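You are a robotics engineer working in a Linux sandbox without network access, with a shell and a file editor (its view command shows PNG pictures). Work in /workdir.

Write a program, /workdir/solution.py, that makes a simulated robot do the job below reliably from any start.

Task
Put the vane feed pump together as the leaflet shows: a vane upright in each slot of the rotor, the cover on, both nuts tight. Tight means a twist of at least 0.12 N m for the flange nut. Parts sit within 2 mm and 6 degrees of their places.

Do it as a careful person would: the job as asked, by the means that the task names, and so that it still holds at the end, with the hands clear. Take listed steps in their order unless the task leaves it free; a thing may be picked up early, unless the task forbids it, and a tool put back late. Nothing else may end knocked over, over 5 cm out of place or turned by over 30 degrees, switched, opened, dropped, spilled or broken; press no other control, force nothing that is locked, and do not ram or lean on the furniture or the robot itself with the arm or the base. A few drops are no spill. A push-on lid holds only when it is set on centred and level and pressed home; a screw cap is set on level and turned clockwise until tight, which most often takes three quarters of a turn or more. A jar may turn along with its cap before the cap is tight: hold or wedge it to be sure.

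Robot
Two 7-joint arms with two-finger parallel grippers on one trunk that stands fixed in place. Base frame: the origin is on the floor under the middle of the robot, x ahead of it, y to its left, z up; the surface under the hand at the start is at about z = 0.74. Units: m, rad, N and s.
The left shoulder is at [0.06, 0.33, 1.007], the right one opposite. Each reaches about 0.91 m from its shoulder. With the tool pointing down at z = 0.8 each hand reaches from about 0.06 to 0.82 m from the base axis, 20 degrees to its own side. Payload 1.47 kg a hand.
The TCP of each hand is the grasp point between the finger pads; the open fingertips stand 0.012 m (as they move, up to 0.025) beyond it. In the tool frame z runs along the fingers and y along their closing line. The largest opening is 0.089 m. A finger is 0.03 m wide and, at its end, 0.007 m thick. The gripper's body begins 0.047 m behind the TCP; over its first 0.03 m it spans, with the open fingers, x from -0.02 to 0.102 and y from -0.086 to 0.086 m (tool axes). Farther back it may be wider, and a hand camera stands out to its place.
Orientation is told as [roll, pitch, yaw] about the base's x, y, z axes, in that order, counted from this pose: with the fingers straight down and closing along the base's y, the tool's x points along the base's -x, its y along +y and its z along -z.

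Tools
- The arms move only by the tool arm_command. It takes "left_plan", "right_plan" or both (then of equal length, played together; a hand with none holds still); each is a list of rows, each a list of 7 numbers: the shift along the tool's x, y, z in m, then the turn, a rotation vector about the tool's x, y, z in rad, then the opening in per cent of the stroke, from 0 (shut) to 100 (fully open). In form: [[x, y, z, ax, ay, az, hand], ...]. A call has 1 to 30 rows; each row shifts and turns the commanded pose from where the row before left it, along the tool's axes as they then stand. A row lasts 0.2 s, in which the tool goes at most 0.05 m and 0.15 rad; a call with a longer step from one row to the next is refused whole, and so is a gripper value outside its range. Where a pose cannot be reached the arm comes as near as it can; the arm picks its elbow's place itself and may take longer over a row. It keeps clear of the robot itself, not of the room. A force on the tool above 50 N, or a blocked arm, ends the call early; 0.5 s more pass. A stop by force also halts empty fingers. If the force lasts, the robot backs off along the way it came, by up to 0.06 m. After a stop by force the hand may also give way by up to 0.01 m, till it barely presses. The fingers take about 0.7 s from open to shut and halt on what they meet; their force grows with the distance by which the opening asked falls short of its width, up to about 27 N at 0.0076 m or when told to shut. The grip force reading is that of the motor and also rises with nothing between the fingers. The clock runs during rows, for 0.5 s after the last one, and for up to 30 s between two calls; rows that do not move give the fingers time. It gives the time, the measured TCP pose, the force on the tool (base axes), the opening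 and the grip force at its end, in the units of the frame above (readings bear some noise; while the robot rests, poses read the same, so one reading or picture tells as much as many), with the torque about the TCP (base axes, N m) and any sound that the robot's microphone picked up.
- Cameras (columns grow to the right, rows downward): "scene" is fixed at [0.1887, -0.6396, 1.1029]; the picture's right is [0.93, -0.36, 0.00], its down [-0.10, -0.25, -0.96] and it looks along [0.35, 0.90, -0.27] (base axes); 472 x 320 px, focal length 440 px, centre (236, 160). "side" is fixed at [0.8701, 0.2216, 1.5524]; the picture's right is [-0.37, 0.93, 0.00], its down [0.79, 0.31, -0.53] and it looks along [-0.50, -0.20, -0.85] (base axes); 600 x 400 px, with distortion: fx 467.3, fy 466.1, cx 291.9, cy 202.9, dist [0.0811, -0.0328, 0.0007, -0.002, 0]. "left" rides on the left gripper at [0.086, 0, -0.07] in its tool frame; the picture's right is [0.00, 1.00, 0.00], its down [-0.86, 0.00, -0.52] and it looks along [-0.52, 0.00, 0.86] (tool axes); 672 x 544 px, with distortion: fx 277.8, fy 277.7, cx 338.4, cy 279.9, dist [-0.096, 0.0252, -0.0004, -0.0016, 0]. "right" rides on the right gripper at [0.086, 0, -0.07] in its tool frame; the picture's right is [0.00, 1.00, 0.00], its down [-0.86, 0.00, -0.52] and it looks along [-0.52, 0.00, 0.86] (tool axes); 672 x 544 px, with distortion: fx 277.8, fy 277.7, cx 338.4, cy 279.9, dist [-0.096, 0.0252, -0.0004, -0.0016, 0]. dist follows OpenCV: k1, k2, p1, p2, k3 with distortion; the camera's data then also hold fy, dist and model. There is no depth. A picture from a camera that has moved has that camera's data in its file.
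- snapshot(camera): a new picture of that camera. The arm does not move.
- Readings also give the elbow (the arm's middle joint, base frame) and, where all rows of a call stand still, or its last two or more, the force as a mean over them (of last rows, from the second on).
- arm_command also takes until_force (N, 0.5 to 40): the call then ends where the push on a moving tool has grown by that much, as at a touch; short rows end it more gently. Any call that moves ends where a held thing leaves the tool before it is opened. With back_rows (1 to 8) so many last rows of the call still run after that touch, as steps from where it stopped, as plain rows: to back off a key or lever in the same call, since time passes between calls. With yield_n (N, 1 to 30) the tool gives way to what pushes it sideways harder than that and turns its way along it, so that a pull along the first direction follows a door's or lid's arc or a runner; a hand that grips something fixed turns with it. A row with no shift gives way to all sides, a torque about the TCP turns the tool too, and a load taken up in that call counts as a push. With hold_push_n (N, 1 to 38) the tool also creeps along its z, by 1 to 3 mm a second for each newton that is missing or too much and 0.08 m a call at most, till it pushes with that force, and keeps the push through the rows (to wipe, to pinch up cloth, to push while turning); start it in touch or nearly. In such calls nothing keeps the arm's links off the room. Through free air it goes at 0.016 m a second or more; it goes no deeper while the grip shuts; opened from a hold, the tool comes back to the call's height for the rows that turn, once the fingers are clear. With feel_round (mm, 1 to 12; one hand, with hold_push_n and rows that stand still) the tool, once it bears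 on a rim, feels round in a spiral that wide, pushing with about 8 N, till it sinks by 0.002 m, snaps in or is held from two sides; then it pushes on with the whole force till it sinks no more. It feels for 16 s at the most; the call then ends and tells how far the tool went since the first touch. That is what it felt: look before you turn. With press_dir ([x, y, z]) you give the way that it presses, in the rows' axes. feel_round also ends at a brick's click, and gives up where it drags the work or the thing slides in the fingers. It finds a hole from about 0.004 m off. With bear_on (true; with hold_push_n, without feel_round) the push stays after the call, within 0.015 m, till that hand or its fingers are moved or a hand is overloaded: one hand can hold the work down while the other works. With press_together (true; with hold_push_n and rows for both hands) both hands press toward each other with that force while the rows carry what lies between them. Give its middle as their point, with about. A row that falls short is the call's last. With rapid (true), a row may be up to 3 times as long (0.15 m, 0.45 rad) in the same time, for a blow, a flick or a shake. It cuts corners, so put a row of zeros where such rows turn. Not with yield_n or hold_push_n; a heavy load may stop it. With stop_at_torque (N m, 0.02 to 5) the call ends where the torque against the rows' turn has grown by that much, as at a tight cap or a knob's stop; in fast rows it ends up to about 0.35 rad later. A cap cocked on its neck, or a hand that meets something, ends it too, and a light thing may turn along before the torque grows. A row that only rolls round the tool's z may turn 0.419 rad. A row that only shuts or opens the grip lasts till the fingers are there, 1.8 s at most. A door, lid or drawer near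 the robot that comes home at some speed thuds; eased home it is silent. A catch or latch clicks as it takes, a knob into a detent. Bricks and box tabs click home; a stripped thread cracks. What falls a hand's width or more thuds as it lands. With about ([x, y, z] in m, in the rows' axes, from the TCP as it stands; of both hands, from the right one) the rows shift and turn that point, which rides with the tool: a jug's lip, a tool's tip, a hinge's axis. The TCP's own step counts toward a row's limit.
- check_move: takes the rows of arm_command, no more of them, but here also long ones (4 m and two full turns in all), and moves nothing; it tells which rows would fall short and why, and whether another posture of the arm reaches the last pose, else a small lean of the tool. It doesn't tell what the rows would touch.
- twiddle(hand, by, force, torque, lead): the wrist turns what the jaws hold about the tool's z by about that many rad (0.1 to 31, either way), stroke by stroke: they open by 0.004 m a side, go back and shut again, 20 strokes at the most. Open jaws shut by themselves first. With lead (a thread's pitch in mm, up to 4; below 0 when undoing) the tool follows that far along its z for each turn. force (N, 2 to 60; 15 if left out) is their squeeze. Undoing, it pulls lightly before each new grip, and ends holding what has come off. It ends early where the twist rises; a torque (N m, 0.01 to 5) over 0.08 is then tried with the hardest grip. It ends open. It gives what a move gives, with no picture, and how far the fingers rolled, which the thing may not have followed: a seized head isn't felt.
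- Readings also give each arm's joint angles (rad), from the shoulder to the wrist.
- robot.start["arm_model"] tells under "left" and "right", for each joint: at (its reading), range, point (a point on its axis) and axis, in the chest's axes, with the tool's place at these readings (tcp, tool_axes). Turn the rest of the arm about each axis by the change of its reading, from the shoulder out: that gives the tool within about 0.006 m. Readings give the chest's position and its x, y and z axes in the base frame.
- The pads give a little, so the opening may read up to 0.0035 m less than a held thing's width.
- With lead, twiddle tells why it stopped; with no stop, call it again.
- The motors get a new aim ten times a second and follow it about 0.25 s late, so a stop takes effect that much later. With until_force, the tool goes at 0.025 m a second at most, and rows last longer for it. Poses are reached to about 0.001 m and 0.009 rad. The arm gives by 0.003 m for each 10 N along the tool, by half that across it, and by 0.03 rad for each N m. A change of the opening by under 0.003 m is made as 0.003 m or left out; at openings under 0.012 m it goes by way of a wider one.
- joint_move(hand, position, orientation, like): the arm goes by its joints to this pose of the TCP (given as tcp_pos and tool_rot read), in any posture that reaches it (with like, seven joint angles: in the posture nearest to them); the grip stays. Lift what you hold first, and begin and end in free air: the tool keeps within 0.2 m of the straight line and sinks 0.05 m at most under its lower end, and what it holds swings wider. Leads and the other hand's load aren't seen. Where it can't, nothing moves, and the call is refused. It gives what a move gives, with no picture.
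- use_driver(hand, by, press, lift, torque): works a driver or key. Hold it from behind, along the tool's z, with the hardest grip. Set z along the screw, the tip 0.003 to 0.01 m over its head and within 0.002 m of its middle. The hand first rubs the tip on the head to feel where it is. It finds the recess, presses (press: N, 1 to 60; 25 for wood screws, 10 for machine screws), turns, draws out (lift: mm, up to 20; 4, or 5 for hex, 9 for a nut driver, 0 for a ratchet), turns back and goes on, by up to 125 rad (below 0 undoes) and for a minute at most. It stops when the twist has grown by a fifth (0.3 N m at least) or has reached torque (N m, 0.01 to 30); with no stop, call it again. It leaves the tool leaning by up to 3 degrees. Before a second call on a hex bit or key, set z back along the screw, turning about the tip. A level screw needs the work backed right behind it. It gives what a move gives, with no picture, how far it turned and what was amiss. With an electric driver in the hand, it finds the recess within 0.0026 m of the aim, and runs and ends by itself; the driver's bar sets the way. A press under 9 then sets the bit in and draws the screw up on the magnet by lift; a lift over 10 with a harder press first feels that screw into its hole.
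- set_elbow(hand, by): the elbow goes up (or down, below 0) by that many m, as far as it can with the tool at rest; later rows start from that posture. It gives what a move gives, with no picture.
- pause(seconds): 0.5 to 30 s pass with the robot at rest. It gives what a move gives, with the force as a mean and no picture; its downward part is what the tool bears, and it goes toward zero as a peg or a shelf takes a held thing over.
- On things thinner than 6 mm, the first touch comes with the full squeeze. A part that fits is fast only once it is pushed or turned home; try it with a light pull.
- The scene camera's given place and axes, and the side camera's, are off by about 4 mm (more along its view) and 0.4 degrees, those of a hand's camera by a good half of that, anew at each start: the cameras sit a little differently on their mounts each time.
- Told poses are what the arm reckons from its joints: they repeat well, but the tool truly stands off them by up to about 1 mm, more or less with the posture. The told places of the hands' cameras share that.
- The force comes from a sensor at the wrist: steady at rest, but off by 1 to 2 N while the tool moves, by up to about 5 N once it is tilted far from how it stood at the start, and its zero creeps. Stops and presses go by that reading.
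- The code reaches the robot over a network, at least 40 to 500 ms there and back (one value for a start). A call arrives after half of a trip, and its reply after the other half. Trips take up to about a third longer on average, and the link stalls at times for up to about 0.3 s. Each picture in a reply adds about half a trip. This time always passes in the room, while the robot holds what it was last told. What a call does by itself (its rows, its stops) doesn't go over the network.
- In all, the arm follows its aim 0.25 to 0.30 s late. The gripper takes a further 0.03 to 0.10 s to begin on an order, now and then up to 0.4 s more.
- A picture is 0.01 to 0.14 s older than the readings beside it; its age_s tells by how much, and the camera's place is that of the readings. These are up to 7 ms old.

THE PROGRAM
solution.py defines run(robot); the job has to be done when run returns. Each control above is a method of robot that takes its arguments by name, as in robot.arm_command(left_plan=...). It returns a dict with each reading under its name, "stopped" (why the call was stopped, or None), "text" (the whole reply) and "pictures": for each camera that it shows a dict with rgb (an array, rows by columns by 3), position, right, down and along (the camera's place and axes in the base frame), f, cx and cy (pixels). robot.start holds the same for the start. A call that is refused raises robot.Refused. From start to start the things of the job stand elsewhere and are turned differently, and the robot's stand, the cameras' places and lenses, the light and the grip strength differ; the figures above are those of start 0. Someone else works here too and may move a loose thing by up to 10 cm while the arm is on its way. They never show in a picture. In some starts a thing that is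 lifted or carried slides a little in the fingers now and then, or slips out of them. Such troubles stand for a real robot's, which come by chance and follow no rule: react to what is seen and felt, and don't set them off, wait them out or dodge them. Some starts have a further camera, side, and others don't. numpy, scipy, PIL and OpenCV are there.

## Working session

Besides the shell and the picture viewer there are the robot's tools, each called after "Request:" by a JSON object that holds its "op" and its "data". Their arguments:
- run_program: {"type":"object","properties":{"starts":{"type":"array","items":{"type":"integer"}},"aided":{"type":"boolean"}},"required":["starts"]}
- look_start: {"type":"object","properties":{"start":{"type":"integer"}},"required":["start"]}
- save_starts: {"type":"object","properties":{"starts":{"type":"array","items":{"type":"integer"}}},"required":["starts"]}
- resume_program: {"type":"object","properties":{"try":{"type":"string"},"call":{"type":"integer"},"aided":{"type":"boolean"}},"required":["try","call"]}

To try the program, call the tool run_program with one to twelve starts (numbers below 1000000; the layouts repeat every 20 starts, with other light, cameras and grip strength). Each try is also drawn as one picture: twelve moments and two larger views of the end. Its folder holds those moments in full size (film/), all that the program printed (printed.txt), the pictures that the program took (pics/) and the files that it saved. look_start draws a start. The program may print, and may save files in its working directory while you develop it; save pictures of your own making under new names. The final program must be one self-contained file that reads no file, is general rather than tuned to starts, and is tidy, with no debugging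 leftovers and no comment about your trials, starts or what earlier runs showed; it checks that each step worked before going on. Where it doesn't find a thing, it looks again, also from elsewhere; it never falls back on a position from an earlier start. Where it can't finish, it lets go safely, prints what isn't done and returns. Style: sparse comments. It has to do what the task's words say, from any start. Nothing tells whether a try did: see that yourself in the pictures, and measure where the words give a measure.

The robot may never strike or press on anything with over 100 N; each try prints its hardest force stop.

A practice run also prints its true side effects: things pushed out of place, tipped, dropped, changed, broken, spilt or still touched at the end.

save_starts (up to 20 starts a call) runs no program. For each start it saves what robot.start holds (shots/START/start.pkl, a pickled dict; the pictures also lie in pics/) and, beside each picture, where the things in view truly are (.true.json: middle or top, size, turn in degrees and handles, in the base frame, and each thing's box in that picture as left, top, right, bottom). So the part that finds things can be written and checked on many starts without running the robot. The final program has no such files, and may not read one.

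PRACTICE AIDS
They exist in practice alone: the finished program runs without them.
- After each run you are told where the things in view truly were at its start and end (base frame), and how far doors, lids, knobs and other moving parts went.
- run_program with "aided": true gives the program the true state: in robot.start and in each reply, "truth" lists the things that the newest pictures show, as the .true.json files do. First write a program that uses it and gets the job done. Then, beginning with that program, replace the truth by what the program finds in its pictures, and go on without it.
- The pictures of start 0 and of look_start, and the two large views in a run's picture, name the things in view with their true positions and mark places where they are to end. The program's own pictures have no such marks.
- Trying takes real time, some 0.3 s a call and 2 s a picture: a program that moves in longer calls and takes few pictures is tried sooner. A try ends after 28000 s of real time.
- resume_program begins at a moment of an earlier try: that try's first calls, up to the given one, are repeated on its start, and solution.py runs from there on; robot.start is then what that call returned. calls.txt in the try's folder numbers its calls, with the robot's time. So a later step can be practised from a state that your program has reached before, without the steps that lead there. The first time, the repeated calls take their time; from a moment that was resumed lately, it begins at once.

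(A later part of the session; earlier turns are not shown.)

```bash
cd /workdir/dev; cat src/50_bench.py src/60_plan.py
```

```text
# ---------------------------------------------------------------- the bench

KIT = {COVER: 1, RING: 1, ROTOR: 1, NUT: 2, VANE: 4}
SURE, CLEAR = 0.55, 0.72

# Camera places from the housing (y toward the arm's own side), the TCP's height over it, and the tool's yaw.
STATIONS = [(-0.15, 0.14, 0.12, 0.3), (-0.11, 0.0, 0.08, 0.3), (0.0, -0.08, 0.08, 1.57),
            (0.09, 0.0, 0.08, 3.14), (0.09, 0.15, 0.12, 3.14)]
FAR_STATIONS = [(0.05, 0.27, 0.17, 2.6), (0.0, 0.08, 0.15, 1.57), (-0.1, 0.27, 0.17, 1.2), (-0.2, 0.05, 0.17, 0.6)]


class Bench:
    """Where the housing, the board and the parts are, in a frame that both arms are registered to."""

    def __init__(self, robot):
        self.robot = robot
        self.arms = [Arm(robot, hand) for hand in ("right", "left")]
        self.housing = self.board = self.clutter = self.searchable = None
        self.loose, self.fitted, self.hints, self.phantoms, self.mishaps = [], [], [], [], []

    @property
    def fixed(self):
        return [self.housing, Body(PLATE, self.housing.pose)] + self.fitted

    def bodies(self, but=None):
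        return [body for body in self.fixed + self.loose if body is not but]

    def fitted_part(self, shape):
        return next(body for body in self.fitted if body.shape is shape)

    def use(self, arm):
        for other in self.arms:
            if other is not arm:
                other.park()

    def posture_cost(self, arm, tool):
        """The effort of a pose and of the way to it, raised where a move has failed before."""
        history = sum((1 + (who is arm)) * (0.7 + 2 * (np.linalg.norm(old.rot - tool.rot) < 0.5))
                      for who, old in self.mishaps if apart(old.pos, tool.pos) < 20 * MM)
        return history + max(arm.effort(tool), arm.effort(tool.moved(z=max(0.02, TRAVEL_Z - tool.pos[2]))))

    def hand_for(self, pos):
        """The better arm for pointing down at this place, with the other one out of its way, and its pose there."""
        arm, tool = min(((arm, arm.upright(pos, PI)) for arm in self.arms),
                        key=lambda choice: self.posture_cost(*choice) + 0.7 * choice[0].parked)
        self.use(arm)
        return arm, tool

    def look_from(self, arm, xy, z, yaw):
        """A picture with the camera above xy, or as near to that as the arm can."""
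        pose = pointing_down((*xy, z), yaw).along(x=-CAMERA.pos[0])
        reach = np.clip(apart(pose.pos, arm.shoulder), 0.25, 0.69)
        pose.pos[:2] = arm.shoulder[:2] + reach * unit(pose.pos[:2] - arm.shoulder[:2])
        self.use(arm)
        arm.open(STROKE)
        arm.travel(arm.upright(pose.pos, np.clip(arm.roll(pose), 0.4, 2 * PI - 0.4)))
        return arm.look()

    def look_at(self, arm, spot):
        """Review what lies at a spot, from two sides."""
        yaw = arm.bearing(spot) + arm.side * float(np.clip(arm.joints[6] + PI, 1.3, 2 * PI - 1.3))
        self.review([self.look_from(arm, (spot - turn(z=a) @ (0.04, 0, 0))[:2], HOUSING_Z + 0.11, a)
                     for a in (yaw - 0.8, yaw + 0.8)])

    def tour(self, arm, stations):
        if abs(arm.joints[6] + PI - stations[-1][3]) < abs(arm.joints[6] + PI - stations[0][3]):
            stations = stations[::-1]
        return [self.look_from(arm, self.housing.pos[:2] + (x, y * arm.side), HOUSING_Z + z, yaw * arm.side)
                for x, y, z, yaw in stations]

    def find_housing(self):
        self.housing = find_housing([View(self.robot.start["pictures"][arm.hand], arm) for arm in self.arms])
        for arm, x, y in itertools.product(self.arms, (0.4, 0.55), (0.0, 0.2)):
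            if self.housing.support > SURE:
                return
            self.housing = find_housing([self.look_from(arm, (x, y * arm.side), HOUSING_Z + 0.2, 0.4 * arm.side)])
        if self.housing.support < SURE:
            raise Trouble("the housing is not to be found")

    def register(self, arm, views):
        """Calibrate the arm's camera, and shift the arm's frame so that it has the housing where the bench has."""
        arm.mount = CAMERA
        calibrate(arm, views, [], (9, 6, 4, 3, 2))
        pose = search(HOUSING, self.housing.pose, lattice(8 * MM, MM, (-4 * MM, 0, 4 * MM)), views)[1]
        housing = clearest(refine(HOUSING, pose.turned(z=flip), views, (), LEVEL) for flip in (0, PI))
        if calibrate(arm, views, [housing]) < SURE:
            return False
        first = self.board is None
        board = Body(BOARD, find_board(housing, views) if first else self.board.moved(*housing.pos - self.housing.pos))
        calibrate(arm, views, [housing, board])
        if first:
            self.housing = Body(HOUSING, Pose((*housing.pos[:2], HOUSING_Z), level(housing.pose.rot)))
            self.board = Pose((*board.pos[:2], BOARD_Z), level(board.pose.rot))
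        arm.shift_frame(self.housing.pos - housing.pos)
        arm.wood = wood_colour(views, self.board, self.fixed)
        return True

    def explore(self):
        self.find_housing()
        views = []
        for arm in self.arms:
            own = self.tour(arm, STATIONS)
            if not self.register(arm, own):
                own += self.tour(arm, FAR_STATIONS)
                if self.board is None:
                    self.housing = find_housing(own)
                if not self.register(arm, own):
                    raise Trouble("the housing cannot be measured")
            views += own
        colours = colour_map(views, TABLE_Z + 3 * MM, self.fixed)
        self.clutter, things = clutter_map(colours, self.board)
        near = ndimage.distance_transform_edt(floor_map(self.board) < BOARD_Z - MM) * GRID.cell < 0.16
        self.searchable = near & ~ndimage.binary_dilation(things, iterations=3)
        self.spot(views)

    def missing(self, shape):
        return KIT[shape] - sum(body.shape is shape for body in self.loose + self.fitted)

    def seats(self, shape):
        """The free places of a kind of part in the pump, if it is that part's turn."""
        housing = self.housing.pose
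        middle = housing.along(z=STACK / 2 - BORE_DEPTH)
        if shape not in STEPS[len(self.fitted):][:1]:
            places = []
        elif shape is VANE:
            slots = [self.fitted_part(ROTOR).pose.turned(z=k * PI / 2) for k in range(4)]
            places = [s.along(x=(14.2 if s.rot[:, 0] @ housing.rot[:, 0] > 0.7 else 14.7) * MM) for s in slots]
        elif shape is NUT:
            places = [housing.along(y=side * STUD_Y, z=NUT_SEAT) for side in (1, -1)]
        else:
            places = [{RING: middle, ROTOR: middle.along(x=SHAFT_X), COVER: housing.along(z=COVER_GAP)}[shape]]
        return [p for p in places if all(apart(p.pos, b.pos) > 8 * MM for b in self.fitted if b.shape is shape)]

    def best_fit(self, shape, poses, views, slack):
        """The part as it shows best, starting from these poses, with less support for what speaks against it."""
        others, big = self.bodies(), shape not in SMALL
        solids = others + [Body(BOARD, self.board)]
        bare = views if slack is IN_SEAT else [beside_edges(view, solids) for view in views]
        shifts = lattice(0 if slack is IN_SEAT else (10 if big else 5) * MM, MM)
        tried = sorted((search(shape, pose, shifts, bare[:3], others) for pose in poses), key=lambda t: -t[0])[:60]
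        tried.sort(key=lambda t: t[0] * (3 * overlap(Body(shape, t[1]), solids) - 1))
        parts = [refine(shape, pose, bare, others, slack, (5, 4) * big + (3, 2, 2, 1.5)) for _, pose in tried[:6]]
        for part in parts:
            edge_on = big and all(abs(unit(view.camera.pos - part.pos) @ part.pose.rot[:, 2]) < 0.15 for view in views)
            missed = sum(np.linalg.norm(part.pos - pos) < 4 * MM for pos in self.phantoms)
            part.support -= (3 * overlap(part, solids) + colour_misfit(part, views, others)
                             + 0.2 * edge_on + 0.1 * (len(views) == 1) + 0.08 * missed)
            part.leaning = slack in (LEANING, COCKED)
        return clearest(parts)

    def fit_part(self, shape, xy, views):
        """The likeliest of the poses that a part can have at this place."""
        heights = self.heights(ceiling=CARD)
        views = best_views(views, np.array([*xy, heights[FINE.index(xy)] + 7 * MM]), self.bodies(), 4)
        flat, leaning = resting_poses(shape, xy, heights)
        home, stuck = seated_poses(shape, [seat for seat in self.seats(shape) if apart(seat.pos, xy) < shape.radius])
        best, margin = Body(shape, Pose()), 0.1 if shape in SMALL else 0.02
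        for poses, slack, lead in ((home, IN_SEAT, 0), (flat, STANDING, 0.1 * bool(home)), (stuck, COCKED, margin),
                                   (leaning, LEANING, margin)):
            if views and poses and best.support < CLEAR:
                part = self.best_fit(shape, poses, views, slack)
                note("     ", len(poses), part.pos / MM, round(math.degrees(part.pose.tilt)), part.support)
                best = part if part.support > best.support + lead * (not best.leaning) else best
        return best

    def suspects(self, shape, views):
        """The places where these views suggest a part of this kind."""
        for look in LOOKS[shape]:
            scores = blob_scores(views, self.heights(ceiling=CARD), self.bodies(), look) * self.searchable
            yield from GRID.peaks(scores, 12 * MM, 0.25, self.missing(shape) + 2)
        yield from (seat.pos[:2] for seat in self.seats(shape))

    def spot(self, views):
        """Look in these views for the parts whose places are not known."""
        for shape in filter(self.missing, KIT):
            doubtful = []
            for xy in self.suspects(shape, views):
                note("    try", NAMES[shape], xy / MM)
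                part = self.fit_part(shape, xy, views)
                (self.accept if part.support > SURE + 0.07 else doubtful.append)(part)
                if not self.missing(shape):
                    break
            for part in sorted(doubtful, key=lambda part: -part.support):
                self.accept(part)

    def accept(self, part):
        """Take a find for a loose part, or keep it as a hint if it is not sure."""
        if any(body.shape is part.shape and apart(body.pos, part.pos) < 7 * MM for body in self.loose):
            return
        if part.support > SURE and self.missing(part.shape):
            self.loose.append(part)
            self.hints = [hint for hint in self.hints if apart(hint.pos, part.pos) > 15 * MM]
            note("  spot", NAMES[part.shape], part.pos / MM, math.degrees(part.pose.tilt), part.support, part.leaning)
        elif part.support > 0.3:
            self.hints.append(part)

    def known(self, shape):
        return [part for part in self.loose if part.shape is shape]

    def follow_hints(self, shape):
        for _ in range(2):
            hints = [hint for hint in self.hints if hint.shape is shape]
            if hints and not self.known(shape):
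                spot = clearest(hints).pos
                note("  HINT", spot / MM, clearest(hints).support)
                self.look_at(self.hand_for((*spot[:2], TRAVEL_Z))[0], spot)
                self.hints = [hint for hint in self.hints if apart(hint.pos, spot) > 15 * MM]

    def find(self, shape):
        """The loose parts of this kind; if none is known, look closely at what may be one, and all round."""
        views = []
        self.follow_hints(shape)
        for stations, arm in itertools.product((STATIONS, FAR_STATIONS), sorted(self.arms, key=lambda a: a.parked)):
            if not self.known(shape):
                note("  TOUR", arm.hand)
                views += self.tour(arm, stations)
                self.review(views)
                self.follow_hints(shape)
        return self.known(shape)

    def doubt(self, part):
        self.loose.remove(part)
        self.phantoms.append(part.pos)

    def locate(self, part, views):
        """Measure a part anew; False if the last view does not show it as it was taken to lie."""
        others, slack = self.bodies(part), LEANING if part.leaning else FLAT
        pose = resting(part.shape, part.pose.rot, part.pos[:2], part.floor)
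        starts = [pose, search(part.shape, pose, lattice(3 * MM, MM), views[-1:], others)[1]]
        seen = clearest(refine(part.shape, start, views[-1:], others, slack, (3, 2, 2, 1.5)) for start in starts)
        if seen.support < 0.5:
            note("  not there", dd(part.pose, seen.pose), seen.support)
            self.doubt(part)
            self.review(views[-1:])
            return False
        if len(views) > 1:
            both = clearest(refine(part.shape, start, views, others, slack, (3, 2, 1.5)) for start in starts)
            seen = both if both.support > seen.support - 0.17 else seen
        note("  locate", dd(part.pose, seen.pose), seen.support)
        part.pose = seen.pose
        if part.leaning and part.shape in SMALL:
            self.loose.remove(part)
            anew = self.fit_part(part.shape, part.pos[:2], views)
            self.loose.append(anew if anew.support > max(SURE, seen.support - 0.12) and not anew.leaning else part)
        return part in self.loose

    def review(self, views):
        """Forget the loose parts that these views show to be gone, and look for them anew."""
        for part in list(self.loose):
            seeing = best_views(views, part.pos, self.bodies(part), 3)
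            if seeing and refine(part.shape, part.pose, seeing, self.bodies(part), KNOWN).support < 0.42:
                note("  gone", NAMES[part.shape], part.pos / MM)
                self.loose.remove(part)
        self.spot(views)

    def seen_change(self, body, guess, view, held, slack):
        """The small shift with which this view shows a fixed body; the guess, if it does not show it well."""
        others = [other for other in self.fixed if other is not body and other.shape is not PLATE] + [held]
        seen = refine(body.shape, guess @ body.pose, [view], others, slack, (3, 2, 2, 1.5))
        note("  seen", dd(guess @ body.pose, seen.pose), seen.support)
        return seen.pose @ body.pose.inv() if seen.support > 0.45 else guess

    def heights(self, but=None, ceiling=np.inf):
        """The top of everything on the bench, seen from above, with the clutter round it cut off at the ceiling."""
        solid = np.zeros(FINE.size, np.float32)
        for top, slab, _ in slabs_upward([Body(BOARD, self.board)] + self.bodies(but)):
            FINE.paint(solid, slab, top)
        clutter = np.minimum(self.clutter, ceiling)[GRID.index(FINE.points(0))]
        return np.maximum(solid, TABLE_Z + clutter, dtype=np.float32)


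# ---------------------------------------------------------------- grasps

def stance(part):
    """The frame that grips refer to: the part's own, squared up if it is small and lies on its side."""
    pose = part.pose
    if not (part.lying and part.shape in SMALL):
        return pose
    axis = unit(pose.rot[:, 2] * (1, 1, 0))
    across = np.cross(UP, axis)
    wide = part.shape is VANE and abs(pose.rot[2, 1]) > abs(pose.rot[2, 0])
    return Pose(pose.pos, np.c_[across, UP, axis] if wide else np.c_[-UP, across, axis])


class Grip:
    """A way to hold a part: the tool's pose in the part's frame, before (pose) and after (hold) it shuts.

    The hand comes from the z of facing, closes along its y and leans by pitch about that line.
    The given point of the part (along the axes of facing) lies at side across the pads and at depth from
    their tips, all in mm. A part that is met askew turns square to the pads.
    """

    def __init__(self, width, facing, point, side, depth, pitch=0.0, skew=0.0, cost=0.0):
        self.width, self.span, self.cost = width * MM, (width + 10 * abs(skew)) * MM, cost
        self.way, rot = facing[:, 2], facing @ TOOL_DOWN @ turn(y=pitch)
        self.hold = Pose(facing @ point * MM - rot @ (side * MM, 0, fingertip(self.width) - depth * MM), rot)
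        self.pose = Pose(rot=turn(*self.way * skew)) @ self.hold


SKEWS = [(0, 0), (-0.24, 2.8), (0.24, 2.8)]
PITCHES = (-0.55, -0.3, 0.3, 0.55)


def grips_from_above(shape, pitches=(0.0,)):
    """Grips on the upper end of an upright part; each table lists choices with their costs."""
    spins = {RING: [(54, a, 0) for a in range(0, 360, 15)],
             ROTOR: [(38.6, a + b, 1.0 * (b > 0)) for a in range(0, 360, 90) for b in (0, 25, 45, 65)],
             VANE: [(6, 0, 0), (6, 180, 0), (11, 90, 3), (11, 270, 3)],
             COVER: [(22, a, 0) for a in range(0, 360, 60)],
             NUT: [(14, a, 0) for a in range(0, 360, 60)]}[shape]
    depths = {RING: [(7.5, 0), (5.5, 1)], ROTOR: [(7, 0), (5, 1)], VANE: [(7.5, 0), (6, 0.5), (4.5, 1.5)],
              COVER: [(11, 0), (8, 1)], NUT: [(7, 0), (5, 1.5)]}[shape]
    sides = {VANE: [(4, 0), (9, 0.3), (-4, 0.5), (-9, 0.8), (13, 2), (-13, 2.5)],
             NUT: [(0, 0), (7, 0.7), (-7, 1), (11, 2), (-11, 2.3), (13, 4), (-13, 4.3)]}.get(shape, [(0, 0)])
    if any(pitches):
        sides = [(0, 0), (10, 1), (-10, 1)]
    top = (0, 0, {COVER: 28.3, NUT: 6}.get(shape, 9))
    choices = itertools.product(spins, depths, sides, SKEWS if shape is NUT else SKEWS[:1], pitches)
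    return [Grip(width, turn(z=math.radians(spin)), top, side, depth, pitch, skew, a + b + c + d + 4 * abs(pitch))
            for (width, spin, a), (depth, b), (side, c), (skew, d), pitch in choices]


def facings(part, quarters):
    """Level frames over a tilted part, the first with x toward its foot; each with the part's extent along its axes."""
    frame = stance(part)
    first = frame.rot.T @ turn(z=math.atan2(-frame.rot[1, 2], -frame.rot[0, 2]))
    turns = [first @ turn(z=k * PI / 2) for k in quarters]
    return [(facing, np.ptp(frame.inv() @ part.corners @ facing, axis=0) / MM) for facing in turns]


def grips_beside_an_end(part, quarter):
    """Grips from above on a lying part that leave one end sticking out beside the pads."""
    sides = [(-13, 0), (-16, 0.5), (-18.5, 2)] if part.shape is VANE else [(-14.5, 0)]
    return [Grip(width, facing, (0, 0, 0), side, min(height / 2 - 1.3, 6), 0, skew, a + b)
            for facing, (_, width, height) in facings(part, [quarter]) for side, a in sides for skew, b in SKEWS]


def pinches(part):
    """Grips on a tilted part with whatever bit of the pads can get at it."""
    points = stance(part).inv() @ (part.pose @ part.shape.bulk) / MM
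    for (facing, (_, width, _)), pitch in itertools.product(facings(part, range(4)), (0, *PITCHES)):
        x, _, z = (points @ facing @ TOOL_DOWN @ turn(y=pitch)).T
        for side, depth in itertools.product(range(-18, 19, 2), range(-6, 7)):
            covered = np.mean((abs(x + side) < 15) & (z + np.maximum(abs(x + side) - 11, 0) < depth - 0.7))
            for skew, cost in SKEWS * bool(covered > 0.12):
                yield Grip(width, facing, (0, 0, 0), side, depth, pitch, skew,
                           cost + 3 * abs(pitch) + 10 * (1 - covered) ** 2)


def grips_from_beneath():
    """Grips on the cover that lies on its back: across its middle, or on an ear."""
    places = [(67.8, a + b, 0, abs(b) / 25) for a in (90, 270) for b in (0, -25, 25)]
    places += [(25, a, x, 2) for a in (90, 270) for x in (-43.1, 43.1)]
    return [Grip(width, turn(z=math.radians(spin)) @ turn(x=PI), (x, 0, 0), side, depth, cost=a + b + c)
            for width, spin, x, a in places for side, b in ((0, 0), (8, 1), (-8, 1)) for depth, c in ((9, 0), (6, 1))]


@functools.lru_cache(None)
def hand_points(narrow, wide):
    """Points on the hand's outside while it opens from narrow to wide."""
    points = []
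    for k, box in enumerate(hand_boxes(narrow, wide)):
        step, pad = (2.5 * MM, 0) if k < 4 else (7 * MM, 2 * MM)
        axes = [np.linspace(a - pad, b + pad, int((b - a) / step) + 2) for a, b in box.reshape(3, 2)]
        block = np.stack(np.meshgrid(*axes, indexing="ij"), -1)
        shell = np.ones(block.shape[:3], bool)
        shell[1:-1, 1:-1, 1:-1] = False
        points.append(block[shell])
    return np.vstack(points)


class Room:
    """How much room the hand has, from a height map grown sideways by several margins (mm)."""
    MARGINS = (1, 2, 3, 5)

    def __init__(self, heights):
        self.maps = [cv2.dilate(heights, cv2.getStructuringElement(cv2.MORPH_ELLIPSE, (2 * m + 1,) * 2))
                     for m in self.MARGINS]

    def cost(self, tool, narrow, wide, rise=0.0):
        """The cost of having the hand here, and how far it has to stay above, up to rise."""
        points = tool @ hand_points(narrow, wide)
        cells = FINE.index(points)
        overlap = np.array([(heights[cells] - points[:, 2]).max() for heights in self.maps]) + 0.4 * MM
        lift = float(np.clip(overlap[0], 0, rise))
        return (np.inf, 6, 2.5, 1, 0)[int((overlap <= lift + 1e-4).sum())], lift


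@dataclasses.dataclass
class Plan:
    """Take the part with this grip, coming with this opening, and let it go lift above the target.

    Once it is taken, held is the part's pose in the tool frame.
    """
    arm: Arm
    part: Body
    grip: Grip
    opening: float
    target: Pose = None
    lift: float = 0.0
    cost: float = np.inf
    held: Pose = None

    @property
    def tool(self):
        return stance(self.part) @ self.grip.pose

    def over(self, height=0.0):
        """The tool backed off from the grip till the fingertips are clear of the part, and this much higher."""
        tool, way = self.tool, stance(self.part).rot @ self.grip.way
        depth = ((self.part.corners - tool @ (0, 0, fingertip(self.grip.width))) @ way).max()
        return tool.moved(*way * (depth + 8 * MM)).moved(z=height)


def has_room(bench, plan):
    room = Room(bench.heights(but=plan.part))
    return plan.part in bench.loose and room.cost(plan.tool, plan.grip.width, plan.opening, MM)[0] < np.inf


def ways_to_take(bench, room, part, grips):
    frame = stance(part)
    for grip in grips:
        tool = frame @ grip.pose
        postures = [bench.posture_cost(arm, tool) if tool.tilt > 2.2 else np.inf for arm in bench.arms]
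        if min(postures) < np.inf:
            crowding, opening = min((room.cost(tool, grip.width, grip.span + gap)[0] + cost, grip.span + gap)
                                    for gap, cost in ((8 * MM, 0), (5 * MM, 1.5)))
            for arm, posture in zip(bench.arms, postures):
                yield Plan(arm, part, grip, opening, cost=crowding + posture + grip.cost + 0.7 * arm.parked)


def plan_move(bench, part, grips, targets, rise=0.0):
    """The best way to take a part to one of the target poses, or None."""
    room, best, least = Room(bench.heights(but=part)), None, np.inf
    for plan in sorted(ways_to_take(bench, room, part, grips), key=lambda plan: plan.cost):
        arm, grip = plan.arm, plan.grip
        if plan.cost >= least:
            break
        roll = arm.roll(plan.tool)
        for target in targets:
            tool = target @ grip.hold
            way = 0.1 * abs(arm.roll(tool) - roll) + 2 * apart(target.pos, part.pos)
            cost = plan.cost + bench.posture_cost(arm, tool) + way
            if cost < least:
                crowding, lift = room.cost(tool, grip.width, grip.width + 5 * MM, rise)
                if cost + crowding < least:
                    least = cost + crowding
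                    best = dataclasses.replace(plan, target=target, lift=lift, cost=least)
    return best


def perches(bench, shape):
    """Places to stand a small part on top of the pump, which is high enough for a level hand."""
    if shape is VANE:
        base, spots = bench.fitted_part(ROTOR).pose, [(13.3, 45 + 90 * k, 9) for k in range(4)]
    else:
        base, spots = bench.housing.pose.along(z=COVER_GAP), [(23.5, a, 14.3) for a in (-30, 0, 30, 150, 180, 210)]
    points = [base @ (turn(z=math.radians(a)) @ (r * MM, 0, z * MM)) for r, a, z in spots]
    return [resting(shape, rot, point[:2], point[2]) for point in points for rot in spins(360, 10)
            if all(apart(point, body.pos) > 15 * MM for body in bench.loose if body.top > HOUSING_Z)]


def clearings(bench, part, rot):
    """The part, turned about the vertical from rot, at the most open places on the board."""
    space = ndimage.distance_transform_edt(np.abs(bench.heights(but=part) - BOARD_Z) < MM) * FINE.cell
    places = FINE.peaks(space, 25 * MM, min(part.shape.radius + 8 * MM, 0.9 * space.max()), 4)
    return [resting(part.shape, spin @ rot, xy, BOARD_Z) for xy in places for spin in spins(360, 30)]


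def plan_fit(bench, part):
    if part.upright:
        ways = spins(360, {RING: 15, ROTOR: 90, NUT: 30}.get(part.shape, 180))
        targets = [seat @ Pose(rot=way) for seat in bench.seats(part.shape) for way in ways]
        rise = {ROTOR: 9 * MM, VANE: 10 * MM}.get(part.shape, 0.0)
        return plan_move(bench, part, grips_from_above(part.shape), targets, rise)


def plan_stand(bench, part):
    """Take a lying part so that one end sticks out beside the pads, and stand it on that end."""
    if not part.lying or part.leaning or part.shape not in SMALL:
        return None
    targets = perches(bench, part.shape)
    plans = [plan_move(bench, part, grips_beside_an_end(part, 0), targets)]
    if part.shape is VANE:
        plans.append(plan_move(bench, part, grips_beside_an_end(part, 2), [t.turned(x=PI) for t in targets]))
    return cheapest(plans)


def plan_topple(bench, part):
    """Take a nut that is on its head with a leaning hand, and put it down leaning the other way, on its side."""
    if part.shape is not NUT or part.upright or part.lying:
        return None
    plans = []
    for (facing, (_, width, _)), way in itertools.product(facings(part, range(4)), (1, -1)):
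        grips = [Grip(width, facing, (0, 0, 0), -way * side, depth, 0.5 * way, cost=cost)
                 for side, depth, cost in ((0, 6, 0), (8, 0, 3))]
        rot = part.pose.rot @ turn(*facing[:, 1] * -1.12 * way)
        plans.append(plan_move(bench, part, grips, clearings(bench, part, rot), 10 * MM))
    return cheapest(plans)


def plan_lay(bench, part):
    """Pinch the highest edge of a round part that is on its rim or its back, and lay it over till it falls flat."""
    if part.upright or part.shape in SMALL:
        return None
    thickness, middle, radius = {RING: (17, 0, 27), ROTOR: (18, 0, 19.1), COVER: (14.3, 7.15, 33.9)}[part.shape]
    way = unit(part.pose.rot[2] * (1, 1, 0))
    grips = [Grip(thickness, np.c_[np.cross(face * UP, way), face * UP, way], (0, face * middle, radius), 0, 13)
             for face in (1, -1)]
    return plan_move(bench, part, grips, clearings(bench, part, turn(*np.cross(way, UP) * 0.75)), 4 * MM)


def plan_shift(bench, part):
    """Take a part out of a tight spot in whatever way it can be held, and put it in the open."""
    choices = []
    if part.upright:
        grips = grips_from_above(part.shape) + grips_from_above(part.shape, PITCHES)
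        choices.append((grips, clearings(bench, part, np.eye(3))))
    elif part.shape is COVER:
        targets = [pose for pose in clearings(bench, part, turn(y=PI - 0.35)) if pose.rot[0, 2] < -0.2]
        choices.append((grips_from_beneath(), targets))
    if not choices or (part.leaning and part.shape in SMALL):
        choices.append((pinches(part), clearings(bench, part, stance(part).rot)))
    return cheapest(plan_move(bench, part, grips, targets, 4 * MM) for grips, targets in choices)


def plan_drag(bench, part):
    """Bear on the top of a part with the shut fingertips, and drag it a little way where least is in the way."""
    def blocked(way):
        path = (part.pose @ part.shape.points)[:, None] + way * np.linspace(0.1, 1, 10)[:, None]
        return np.mean(heights[FINE.index(path)] > path[..., 2] + 1.5 * MM)

    frame, heights = stance(part), bench.heights(but=part)
    top = part.corners[part.corners[:, 2] > part.top - MM].mean(0)
    grips = [Grip(0, frame.rot.T @ spin, (top - part.pos) @ spin / MM + (0, y, 0), side, 0, cost=abs(y) + abs(side) / 4)
             for spin in spins(360, 30) for side in (0, -6, 6, -11, 11) for y in (0, -3, 3)]
    ways = sorted((spin[:, 0] * 15 * MM for spin in spins(360, 30)), key=blocked)[:3]
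    return plan_move(bench, part, grips, [frame.moved(*way) for way in ways])


def cheapest(plans):
    return min(filter(None, plans), key=lambda plan: plan.cost, default=None)
```

```bash
cd /workdir/dev; cat src/30_vision.py src/35_find.py
```

```text
# ---------------------------------------------------------------- pictures

CAMERA = Pose((85.7 * MM, 0, -70 * MM), turn(y=-0.5425) @ turn(z=PI / 2))


def ramp(x, low, high):
    return np.clip((x - low) / (high - low), 0, 1)


def sample(image, uv, mode=cv2.INTER_LINEAR):
    flat = np.ascontiguousarray(uv, np.float32).reshape(-1, 2)
    padded = np.zeros(((len(flat) // 512 + 1) * 512, 2), np.float32)
    padded[:len(flat)] = flat
    values = cv2.remap(image, padded.reshape(-1, 512, 2), None, mode)
    return values.reshape(len(padded), -1)[:len(flat)].reshape(uv.shape[:-1] + image.shape[2:])


class View:
    """A hand camera's picture, placed by the TCP reading and the arm's calibrated camera mount."""

    def __init__(self, picture, arm):
        self.arm = arm
        axes = np.array([picture["right"], picture["down"], picture["along"]], float).T
        self.told = Pose(arm.pose.pos - arm.bias, Rotation.from_matrix(axes).as_matrix() @ CAMERA.rot.T)
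        self.focal = np.array([picture["f"], picture.get("fy", picture["f"])])
        self.centre = np.array([picture["cx"], picture["cy"]]) - 0.5
        self.dist = np.array(picture.get("dist", np.zeros(5)), float)
        self.image = np.asarray(picture["rgb"], np.float32)
        self.width = arm.width
        self.clear = self.past_fingers(arm.width)

    @property
    def tool(self):
        return self.told.moved(*self.arm.bias)

    @property
    def camera(self):
        return self.tool @ self.arm.mount

    def project(self, points):
        camera = self.camera
        q = (points - camera.pos) @ camera.rot
        depth = np.maximum(q[..., 2], 1e-3)
        x, y = np.clip(q[..., 0] / depth, -2, 2), np.clip(q[..., 1] / depth, -2, 2)
        k1, k2, p1, p2, k3 = self.dist
        r = x * x + y * y
        gain = 1 + r * (k1 + r * (k2 + r * k3))
        bent = [x * gain + 2 * p1 * x * y + p2 * (r + 2 * x * x), y * gain + p1 * (r + 2 * y * y) + 2 * p2 * x * y]
        return np.stack(bent, -1) * self.focal + self.centre

    def paint(self, image, points, value):
        hull = cv2.convexHull(self.project(points).astype(np.float32))
        return cv2.fillConvexPoly(image, np.round(hull).astype(np.int32), value)

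    def past_fingers(self, width):
        clear = np.zeros(self.image.shape[:2], np.uint8)
        clear[4:-54, 4:-4] = 1
        for box in hand_boxes(width, width)[:10]:
            self.paint(clear, self.tool @ list(itertools.product(*box.reshape(3, 2))), 0)
        return cv2.erode(clear, np.ones((5, 5), np.uint8))

    def sees(self, points, bodies=()):
        seen = sample(self.clear, self.project(points), cv2.INTER_NEAREST) > 0
        eye = self.camera.pos
        rays = unit(points - eye)
        for body in bodies:
            near = seen & (np.linalg.norm(np.cross(rays, body.pos - eye), axis=-1) < body.shape.radius + MM)
            if near.any():
                local = body.pose.inv()
                seen[near] = ~body.shape.blocks(local @ points[near], local @ eye)
        return seen

    def outline(self, points, tangents):
        """Pixels and unit normals of edge points."""
        uv = self.project(points)
        run = unit(self.project(points + tangents * MM) - uv)
        return uv, np.c_[run[:, 1], -run[:, 0]]

    def tensor(self):
        soft = cv2.GaussianBlur(np.log(self.image + 25), (0, 0), 0.8)
        gx, gy = (cv2.Sobel(soft, cv2.CV_32F, *order) / 8 for order in ((1, 0), (0, 1)))
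        return np.dstack([(gx * gx).sum(2), (gx * gy).sum(2), (gy * gy).sum(2)])

    def contrast(self, uv, normals):
        """0 to 1: how clearly an edge runs across the normals at these pixels."""
        xx, xy, yy = np.moveaxis(sample(self.tensor, uv), -1, 0)
        nx, ny = normals[..., 0], normals[..., 1]
        across = nx * nx * xx + 2 * nx * ny * xy + ny * ny * yy
        excess = np.maximum(across - 3 * (xx + yy - across), 0)
        return np.sqrt(excess / (xx + yy + 0.06 ** 2))

    def hues(self):
        """Red over green, green over blue, and brightness, all as logarithms."""
        r, g, b = np.moveaxis(np.log(cv2.GaussianBlur(self.image, (0, 0), 0.8) + 6), -1, 0)
        return np.dstack([r - g, g - b, (r + g + b) / 3])

    def colours(self):
        """0 to 1 for each pixel: BRONZE, STEEL, DARK and MAT, judged against the board's wood."""
        red, yellow, light = np.moveaxis(self.hues - self.arm.wood, -1, 0)
        bronze = ramp(red + yellow, 0.1, 0.25)
        mat = ramp(yellow - red, 0.02, 0.14) * ramp(-yellow, 0.02, 0.08)
        dark = ramp(-light, 0.25, 0.6) * ramp(-yellow, 0.05, 0.2) * (1 - mat * ramp(light, -1.2, -0.8))
        steel = np.maximum(ramp(-yellow, 0.12, 0.24) * (1 - mat), dark)
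        return np.dstack([bronze, steel, dark, mat]).astype(np.float32)

    def edge_offsets(self, uv, normals, reach):
        """Distance along each normal to the likeliest edge, in pixels, and its weight."""
        steps = np.arange(-reach - 1.5, reach + 1.6, 0.5)
        line = uv[:, None] + normals[:, None] * steps[:, None]
        beside = (normals[:, ::-1] * (1, -1))[:, None]
        profile = sum(sample(self.image, line + k * beside, cv2.INTER_CUBIC) for k in (-1, 0, 1)) / 3
        slope = ndimage.gaussian_filter1d(np.linalg.norm(profile[:, 2:] - profile[:, :-2], axis=2), 0.8, axis=1)
        before, here, after, steps = slope[:, :-2], slope[:, 1:-1], slope[:, 2:], steps[2:-2]
        merit = ((here >= after) & (here > before)) * np.sqrt(here) * np.exp(-(steps / reach) ** 2)
        best = np.arange(len(uv)), merit.argmax(1)
        fraction = (before - after)[best] / np.minimum((before - 2 * here + after)[best], -1e-6) / 2
        weight = (merit[best] > 0) * np.clip((here[best] - 2.5) / 8, 0, 1)
        return steps[best[1]] + np.clip(fraction, -1, 1) / 2, weight


def edge_terms(view, points, tangents, reach):
    """For edge points: how a shift moves each across its edge in the picture, its offset there, and a weight."""
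    uv, normals = view.outline(points, tangents)
    pull = np.stack([((view.project(points + e * 1e-4) - uv) * normals).sum(1) / 1e-4 for e in np.eye(3)], 1)
    return (pull, *view.edge_offsets(uv, normals, reach))


def leverage(frame, points, pull):
    """The pull of edge points on a shift and a turn of the frame that carries them."""
    pull = pull @ frame.rot
    return np.c_[pull, np.cross(frame.inv() @ points, pull)]


def departure(start, pose):
    change = start.inv() @ pose
    return np.r_[change.pos, rotvec(change.rot)]


def stepped(pose, step):
    return pose @ Pose(step[:3], turn(*step[3:6]))


def solve(terms, reach, drift, slack):
    """Robust least squares on rows (derivatives, offset, weight); returns the step and the share that match."""
    terms = np.vstack(terms)
    jacobian, offsets, weights = terms[:, :-2], terms[:, -2], terms[:, -1]
    stiffness, step = (1.0 / np.asarray(slack, float)) ** 2, np.zeros(len(drift))
    for scale in (reach, reach / 2, reach / 3, reach / 4, reach / 4):
        w = weights / (1 + ((offsets - jacobian @ step) / scale) ** 2)
        step = np.linalg.solve(jacobian.T @ (jacobian * w[:, None]) + np.diag(stiffness),
                               jacobian.T @ (w * offsets) - stiffness * drift)
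    return step, np.mean(weights * (np.abs(offsets - jacobian @ step) < 0.8))


def visible_edges(shape, pose, view, others=()):
    shapes = [HOUSING, PLATE] if shape is HOUSING else [shape]
    points, tangents = pose @ np.vstack([s.points for s in shapes]), np.vstack([s.tangents for s in shapes])
    seen = np.flatnonzero(view.sees(points, [Body(s, pose) for s in shapes] + list(others)))
    seen = seen[np.sort(np.unique(view.project(points[seen]) // 1.5 @ (1, 4096), return_index=True)[1])]
    return points[seen], tangents[seen] @ pose.rot.T


# How far off a pose may be, in x, y, z and about them.
LEVEL = (5 * MM, 5 * MM, 5 * MM, 1e-3, 1e-3, 0.2)
FLAT = (5 * MM, 5 * MM, MM, 1e-3, 1e-3, 0.2)
STANDING = (5 * MM, 5 * MM, 0.1 * MM, 1e-3, 1e-3, 0.2)
LEANING = (4 * MM, 4 * MM, 0.5 * MM, 0.15, 0.15, 0.2)
COCKED = (3 * MM, 3 * MM, 2 * MM, 0.15, 0.15, 0.2)
KNOWN = (MM, MM, 0.5 * MM, 0.03, 0.03, 0.05)
IN_SEAT = (0.3 * MM, 0.3 * MM, 0.1 * MM, 1e-3, 1e-3, 0.1)
IN_HAND = (0.7 * MM, 0.5 * MM, 1.5 * MM, 0.03, 0.03, 0.03)


def refine(shape, start, views, others, slack, reaches=(4, 3, 2, 1.5), origin=None, enough=22):
    """Move a shape until its edges lie on those in the pictures; slack is how far off it may be, at its foot or in
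    the given frame.

    Where there are several views, each may be misplaced a little. With fewer than enough edge points in a view,
    the support is cut.
    """
    frame = origin = origin or Pose(Body(shape, start).foot if slack is LEANING else start.pos)
    within, errors, share = origin.inv() @ start, np.zeros((len(views), 3)), 0.0
    slack = np.r_[slack, np.full(errors.size, 0.2 * MM if len(views) > 1 else 1e-6)]
    for reach in reaches:
        terms = []
        for k, view in enumerate(views):
            points, tangents = visible_edges(shape, (frame @ within).moved(*errors[k]), view, others)
            if len(points):
                pull, offsets, weights = edge_terms(view, points, tangents, reach)
                terms.append(np.c_[leverage(frame, points, pull), np.kron(np.eye(len(views))[k], pull),
                                   offsets, weights])
        if sum(map(len, terms)) < 6:
            return Body(shape, start, 0.0)
        step, share = solve(terms, reach, np.r_[departure(origin, frame), errors.ravel()], slack)
        frame, errors = stepped(frame, step), errors + step[6:].reshape(-1, 3)
    return Body(shape, frame @ within, share * min(1.0, sum(map(len, terms)) / (enough * len(views))))


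def clearest(bodies):
    return max(bodies, key=lambda body: body.support)


def calibrate(arm, views, bodies, reaches=(3, 2, 1.5)):
    """Fit the camera's mount to the open pads and to the bodies, which are measured along with it but keep their
    heights from one another; returns the share of edges that match."""
    pads, along = pad_edges()
    slack, share = (3 * MM,) * 3 + (2e-3,) * 3 + (5 * MM,) + STANDING * len(bodies), 0.0
    for reach in reaches:
        terms = []
        for view in views:
            edges = [visible_edges(body.shape, body.pose, view, bodies[:k]) for k, body in enumerate(bodies)]
            for k, (points, tangents) in enumerate([(view.tool @ pads, along @ view.tool.rot.T)] + edges):
                if len(points):
                    pull, offsets, weights = edge_terms(view, points, tangents, reach)
                    own = [leverage(body.pose, points, pull) * (i == k) for i, body in enumerate(bodies, 1)]
                    terms.append(np.column_stack([-leverage(view.camera, points, pull), pull[:, 2] * (k > 0), *own,
                                                  offsets, weights]))
        step, share = solve(terms, reach, np.r_[departure(CAMERA, arm.mount), np.zeros(len(slack) - 6)], slack)
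        arm.mount = stepped(arm.mount, step)
        for body, own in zip(bodies, step[7:].reshape(-1, 6)):
            body.pose = stepped(body.pose, own).moved(z=step[6])
    return share


def search(shape, pose, shifts, views, others=()):
    """The shift of the pose at which the shape's edges show most clearly: (score, pose)."""
    total, count = np.zeros(len(shifts)), 0
    for view in views:
        points, tangents = visible_edges(shape, pose, view, others)
        if not len(points):
            continue
        thin = max(1, len(points) // 60)
        uv, normals = view.outline(points[::thin], tangents[::thin])
        slide = view.project(pose.pos + shifts) - view.project(pose.pos)
        total += view.contrast(uv + slide[:, None], normals).sum(1)
        count += len(uv)
    return total.max() / (count + 10), pose.moved(*shifts[total.argmax()])


def lattice(radius, step, heights=(0.0,)):
    a = np.arange(-radius, radius + step / 2, step)
    return np.array([(x, y, z) for x in a for y in a for z in heights if math.hypot(x, y) <= radius * 1.05])


class Grid:
    """The work area seen from above."""

    def __init__(self, cell):
        self.cell, self.origin = cell, np.array([0.15, -0.55])
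        self.size = (round(0.75 / cell), round(1.1 / cell))

    def points(self, z):
        ij = np.moveaxis(np.indices(self.size), 0, -1)
        return np.dstack([self.origin + ij * self.cell, np.full(self.size, z)])

    def index(self, points):
        ij = np.round((points[..., :2] - self.origin) / self.cell).astype(int)
        return np.clip(ij[..., 0], 0, self.size[0] - 1), np.clip(ij[..., 1], 0, self.size[1] - 1)

    def paint(self, image, points, value):
        hull = cv2.convexHull(((points[:, :2] - self.origin) / self.cell)[:, ::-1].astype(np.float32))
        cv2.fillConvexPoly(image, np.round(hull * 16).astype(np.int32), value, shift=4)
        return image

    def peaks(self, score, spacing, floor, most):
        crest = (score == ndimage.maximum_filter(score, int(2 * spacing / self.cell) | 1)) & (score > floor)
        cells = np.argwhere(crest)[np.argsort(-score[crest])[:most]]
        return [self.origin + ij * self.cell for ij in cells]


GRID, FINE = Grid(2 * MM), Grid(MM)


def circle_scores(view, z, radii):
    """How well level circles of these radii at height z fit round each grid cell."""
    points = GRID.points(z)
    uv = view.project(points)
    seen = sample(view.clear, uv, cv2.INTER_NEAREST)
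    score = np.zeros(GRID.size, np.float32)
    angles = np.arange(12) * PI / 12
    for a in angles:
        radial = np.array([math.cos(a), math.sin(a)])
        run = unit(view.project(points + (-radial[1] * MM, radial[0] * MM, 0)) - uv)
        contrast = view.contrast(uv, run[..., ::-1] * (1, -1)) * seen
        for r in np.r_[radii, -np.array(radii)]:
            score += ndimage.shift(contrast, radial * r / GRID.cell, order=1)
    return score / (2 * len(angles) * len(radii))


def find_housing(views):
    best = Body(HOUSING, Pose())
    for view in views:
        for xy in GRID.peaks(circle_scores(view, HOUSING_Z, (34 * MM, 27.4 * MM)), 20 * MM, 0.2, 3):
            poses = [Pose((*xy, HOUSING_Z), turn(z=a)) for a in np.arange(0, PI, PI / 24)]
            pose = max((search(HOUSING, p, lattice(4 * MM, 2 * MM), [view]) for p in poses), key=lambda t: t[0])[1]
            for flip in (0, PI):
                body = refine(HOUSING, pose.turned(z=flip), [view], (), FLAT)
                best = clearest([best, body])
    return best


def find_board(housing, views):
    poses = [housing.pose.moved(z=BOARD_Z - HOUSING_Z).turned(z=flip).along(x=-35 * MM) for flip in (0, PI)]
    pose = max((search(BOARD, p, lattice(30 * MM, MM), views, [housing]) for p in poses), key=lambda t: t[0])[1]
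    return refine(BOARD, pose, views, [housing], STANDING).pose


def wood_colour(views, board, others):
    points = board @ (lattice(0.1, 0.01) * (1, 2, 1))
    return np.median(np.vstack([sample(v.hues, v.project(points[v.sees(points, others)])) for v in views]), axis=0)


def colour_map(views, heights, others, hidden=()):
    """The colours at these heights over the grid, from the views that see each cell; known things of the hidden
    colours are left out."""
    points = GRID.points(heights)
    total, count = np.zeros(GRID.size + (4,), np.float32), np.zeros(GRID.size, np.float32)
    for view in views:
        veil = np.zeros(view.clear.shape, np.float32)
        for top, slab, colour in slabs_upward(others):
            view.paint(veil, slab, 9.0 if colour in hidden else top)
        uv = view.project(points)
        seen = sample(cv2.dilate(veil, np.ones((5, 5), np.uint8)), uv, cv2.INTER_NEAREST) < points[..., 2]
        weight = seen * sample(view.clear, uv, cv2.INTER_NEAREST) * unit(view.camera.pos - points)[..., 2] ** 6
        total += sample(view.colours, uv) * weight[..., None]
        count += weight
    return total / (count[..., None] + 0.01)


def disc(radius):
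    return cv2.getStructuringElement(cv2.MORPH_ELLIPSE, (2 * round(radius / GRID.cell) + 1,) * 2)


def large_patches(mask):
    """The patches of a mask that are wider than any part."""
    mask = cv2.morphologyEx(mask.astype(np.uint8), cv2.MORPH_CLOSE, disc(2 * MM))
    patches = cv2.morphologyEx(mask, cv2.MORPH_OPEN, disc(42 * MM))
    for _ in range(12):
        patches = cv2.dilate(patches, disc(2 * MM)) & mask
    return patches > 0


def floor_map(board):
    return GRID.paint(np.full(GRID.size, TABLE_Z, np.float32), board @ BOARD.corners, BOARD_Z)


def clutter_map(colours, board):
    """Heights over the table to keep above: flat cardboard is low, anything else may rise steeply."""
    beside = floor_map(board) < BOARD_Z - MM
    bare = colours[..., MAT] > 0.5
    labels = ndimage.label(bare & beside)[0]
    bare = labels == np.bincount(labels[labels > 0], minlength=1).argmax()
    card = large_patches(beside & (colours.sum(2) < 0.4))
    things = large_patches(beside & ~bare & ~card)
    ahead = GRID.points(0)[..., 0] < board.pos[0] - 0.11
    drop = things & ahead & (ndimage.uniform_filter(colours[..., DARK], 15) > 0.4)
    depth = ndimage.distance_transform_edt(things & ~drop) * GRID.cell
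    return np.where(depth > 0, np.clip(15 * MM + 1.5 * depth, 35 * MM, 0.2), CARD * card), things


# What a part looks like from above, the usual way first: colours, inner and outer radius and height (mm).
METAL = (STEEL, DARK)
LOOKS = {COVER: [((*METAL, BRONZE), 0, 32, 16), ((BRONZE,), 0, 10, 30)],
         RING: [(METAL, 22, 27, 7), ((DARK,), 22, 27, 12), (METAL, 0, 12, 30)],
         ROTOR: [(METAL, 0, 18, 7), (METAL, 0, 10, 22)],
         NUT: [(METAL, 0, 7.5, 7), ((DARK,), 0, 7.5, 7)],
         VANE: [((BRONZE,), 0, 4.5, 7), ((BRONZE,), 0, 4.5, 3)]}


def blob_scores(views, heights, others, look):
    """How much more of a part's colour there is on its footprint than round it, for each grid cell."""
    colours, inner, outer, height = look
    seen = colour_map(views, heights[FINE.index(GRID.points(0))] + height * MM, others, colours)
    r = np.linalg.norm(np.indices((51, 51)) - 25, axis=0) * GRID.cell / MM
    on, off = (r >= inner) & (r <= outer), (r < inner - 8) | ((r > outer + 7) & (r < outer + 13))
    return cv2.filter2D(seen[..., colours].max(2), -1, on / on.sum() - off / off.sum())


def spins(period, step):
    return [turn(z=a) for a in np.radians(np.arange(0, period, step))]


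def attitudes(shape):
    """The ways that a part can rest on a flat top."""
    ways = {RING: [((0, 0), 1, 1), ((PI / 2, 0), 180, 10)],
            ROTOR: [((0, 0), 90, 10), ((PI / 2, 0), 180, 15)],
            VANE: [((0, 0), 180, 15), ((PI / 2, 0), 180, 15), ((0, PI / 2), 180, 15)],
            COVER: [((0, 0), 180, 10), ((PI, 0), 180, 15)],
            NUT: [((0, 0), 60, 15), ((PI, 0), 60, 15), ((1.74, 0), 360, 20), ((0, 1.64), 360, 20)]}[shape]
    return [spin @ turn(*tilt) for tilt, period, step in ways for spin in spins(period, step)]


def resting(shape, rot, xy, floor):
    return Pose((*xy, floor - (shape.corners @ rot[2]).min()), rot)


def resting_poses(shape, xy, heights):
    """Poses that lie flat on what is round this place, and poses that lean against something higher."""
    around = lattice(shape.radius + 4 * MM, MM)
    under, bearings = heights[FINE.index(around + (*xy, 0))], unit(around)
    near = np.linalg.norm(around, axis=1) < max(8 * MM, 0.6 * shape.radius)
    levels, counts = np.unique(under[near], return_counts=True)
    flat = [resting(shape, rot, xy, z) for z in levels[np.argsort(-counts)[:3]] for rot in attitudes(shape)]
    levels, counts = np.unique(under, return_counts=True)
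    big, leaning = shape not in SMALL, []
    for z, spin in itertools.product(levels[np.argsort(-counts)[:3]], spins(360, 45)):
        high, side = under > z + 2 * MM, bearings @ spin[:, 0]
        propped = high[side > 0.9].any() and not high[side < -0.9].all()
        leaning += [resting(shape, spin @ turn(y=-lean) @ spin.T @ rot, xy, z)
                    for rot in attitudes(shape) if not big or abs(rot[2, 2]) > 0.9
                    if propped or (shape is COVER and rot[2, 2] < 0)
                    for lean in np.arange(0.2, 1.2 if big else 0.7, 0.22)]
    return flat, leaning


def seated_poses(shape, seats):
    """Poses of a part that has fallen into one of these seats, and of one that has stuck on the way in."""
    home = [seat.moved(z=7.5 * MM) @ Pose(rot=spin) for seat in seats for spin in spins(60, 15)] if shape is NUT else seats
    leans = [np.eye(3)] + [turn(*spin[0] * lean) for spin in spins(360, 45) for lean in (0.18, 0.36, 0.54)]
    stuck = [Pose(seat.pos + UP * height, lean @ turn(z=spin) @ seat.rot)
             for seat in seats for height in np.arange(3 * MM, ENTRY[shape] + 3 * MM, 4 * MM) for lean in leans
             for spin in ((0,) if shape in (RING, VANE) else (-0.4, -0.2, 0, 0.2, 0.4))]
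    return home, stuck


def best_views(views, point, others, most):
    seeing = [v for v in views if v.sees(point + lattice(8 * MM, 8 * MM), others).mean() > 0.7]
    return sorted(seeing, key=lambda v: np.linalg.norm(v.camera.pos - point))[:most]


def overlap(part, solids):
    """The share of a part's edges that lie well inside other things."""
    points = (part.pose @ part.shape.points[::3])[:, None] + 1.5 * MM * np.vstack([np.eye(3), -np.eye(3)])
    return sum(solid.shape.contains(solid.pose.inv() @ points).all(1).mean() for solid in solids)


def beside_edges(view, bodies):
    """The view without the pixels on the edges of these bodies."""
    rest = copy.copy(view)
    rest.clear = view.clear.copy()
    for body in bodies:
        points, tangents = visible_edges(body.shape, body.pose, view, [b for b in bodies if b is not body])
        ends = np.stack([view.project(points + tangents * body.shape.step * way) for way in (-0.5, 0.5)], 1)
        cv2.polylines(rest.clear, list(np.round(ends).astype(np.int32)), False, 0, 6 if body.shape is PLATE else 2)
    return rest


def colour_misfit(part, views, others, least=0.75):
    """How much bronze is missing on a vane, and how much shows round its outline."""
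    if part.shape is not VANE:
        return 0.0
    points, on, off = part.pose @ VANE.bulk, [np.zeros(4)], [np.zeros(4)]
    for view in views:
        own, shown = view.paint(np.zeros_like(view.clear), part.corners, 1), np.zeros_like(view.clear)
        u, v = np.round(view.project(points[view.sees(points, others)])).astype(int).T
        shown[v, u], known = 1, own.copy()
        for slab in (slab for _, slab, colour in slabs_upward(others) if colour == BRONZE):
            view.paint(known, slab, 1)
        rim = cv2.dilate(own, None, iterations=5) & ~cv2.dilate(known, None, iterations=2) & view.clear
        on.extend(view.colours[cv2.erode(own, None) & shown > 0])
        off.extend(view.colours[rim > 0])
    on, off = np.mean(on, axis=0), np.mean(off, axis=0)
    # On the green mat, bronze looks as pale as wood.
    bronze = max(on[BRONZE], (1 - on[STEEL] - on[MAT]) * ramp(off[MAT], 0.35, 0.6))
    return max(least - bronze, 0.0) + 2 * max(off[BRONZE] - 0.06, 0.0)


def find_in_hand(shape, held, view, others):
    """The part between the fingers: as it was gripped, cocked, or slid along them."""
    def merit(body):
        change = departure(tool @ held, body.pose)
        return (body.support - 2 * colour_misfit(body, [view], others, 1.0)
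                - 15 * np.linalg.norm(change[:3]) - np.linalg.norm(held.rot @ change[3:] * (4, 0.3, 1)))

    def fit(pose):
        return refine(shape, pose, [view], others, IN_HAND, (3, 2, 2, 1.5), Pose(pose.pos, tool.rot), 10)

    tool = view.tool
    pinch = Pose((held.pos[0], 0, fingertip(view.width) - 4 * MM))
    starts = [pinch.along(z=z * MM).turned(roll, pitch) @ pinch.inv() @ held
              for z in range(-4, 9, 2) for roll in (-0.07, 0, 0.07) for pitch in np.arange(-3, 4) * 0.1]
    nearby = lattice(MM, MM)[:, [0, 2, 1]] @ tool.rot.T
    scores = [search(shape, tool @ pose, nearby, [view], others)[0] for pose in starts]
    fits = [fit(tool @ held)] + [fit(tool @ starts[k]) for k in np.argsort(scores)[-8:]]
    best = max(fits, key=lambda body: merit(body) + 0.08 * (body is fits[0]))
    note("  in hand", hd(held, tool.inv() @ best.pose), best.support, *(() if best is fits[0] else ("rather than", hd(held, tool.inv() @ fits[0].pose), fits[0].support)))
    return best
```

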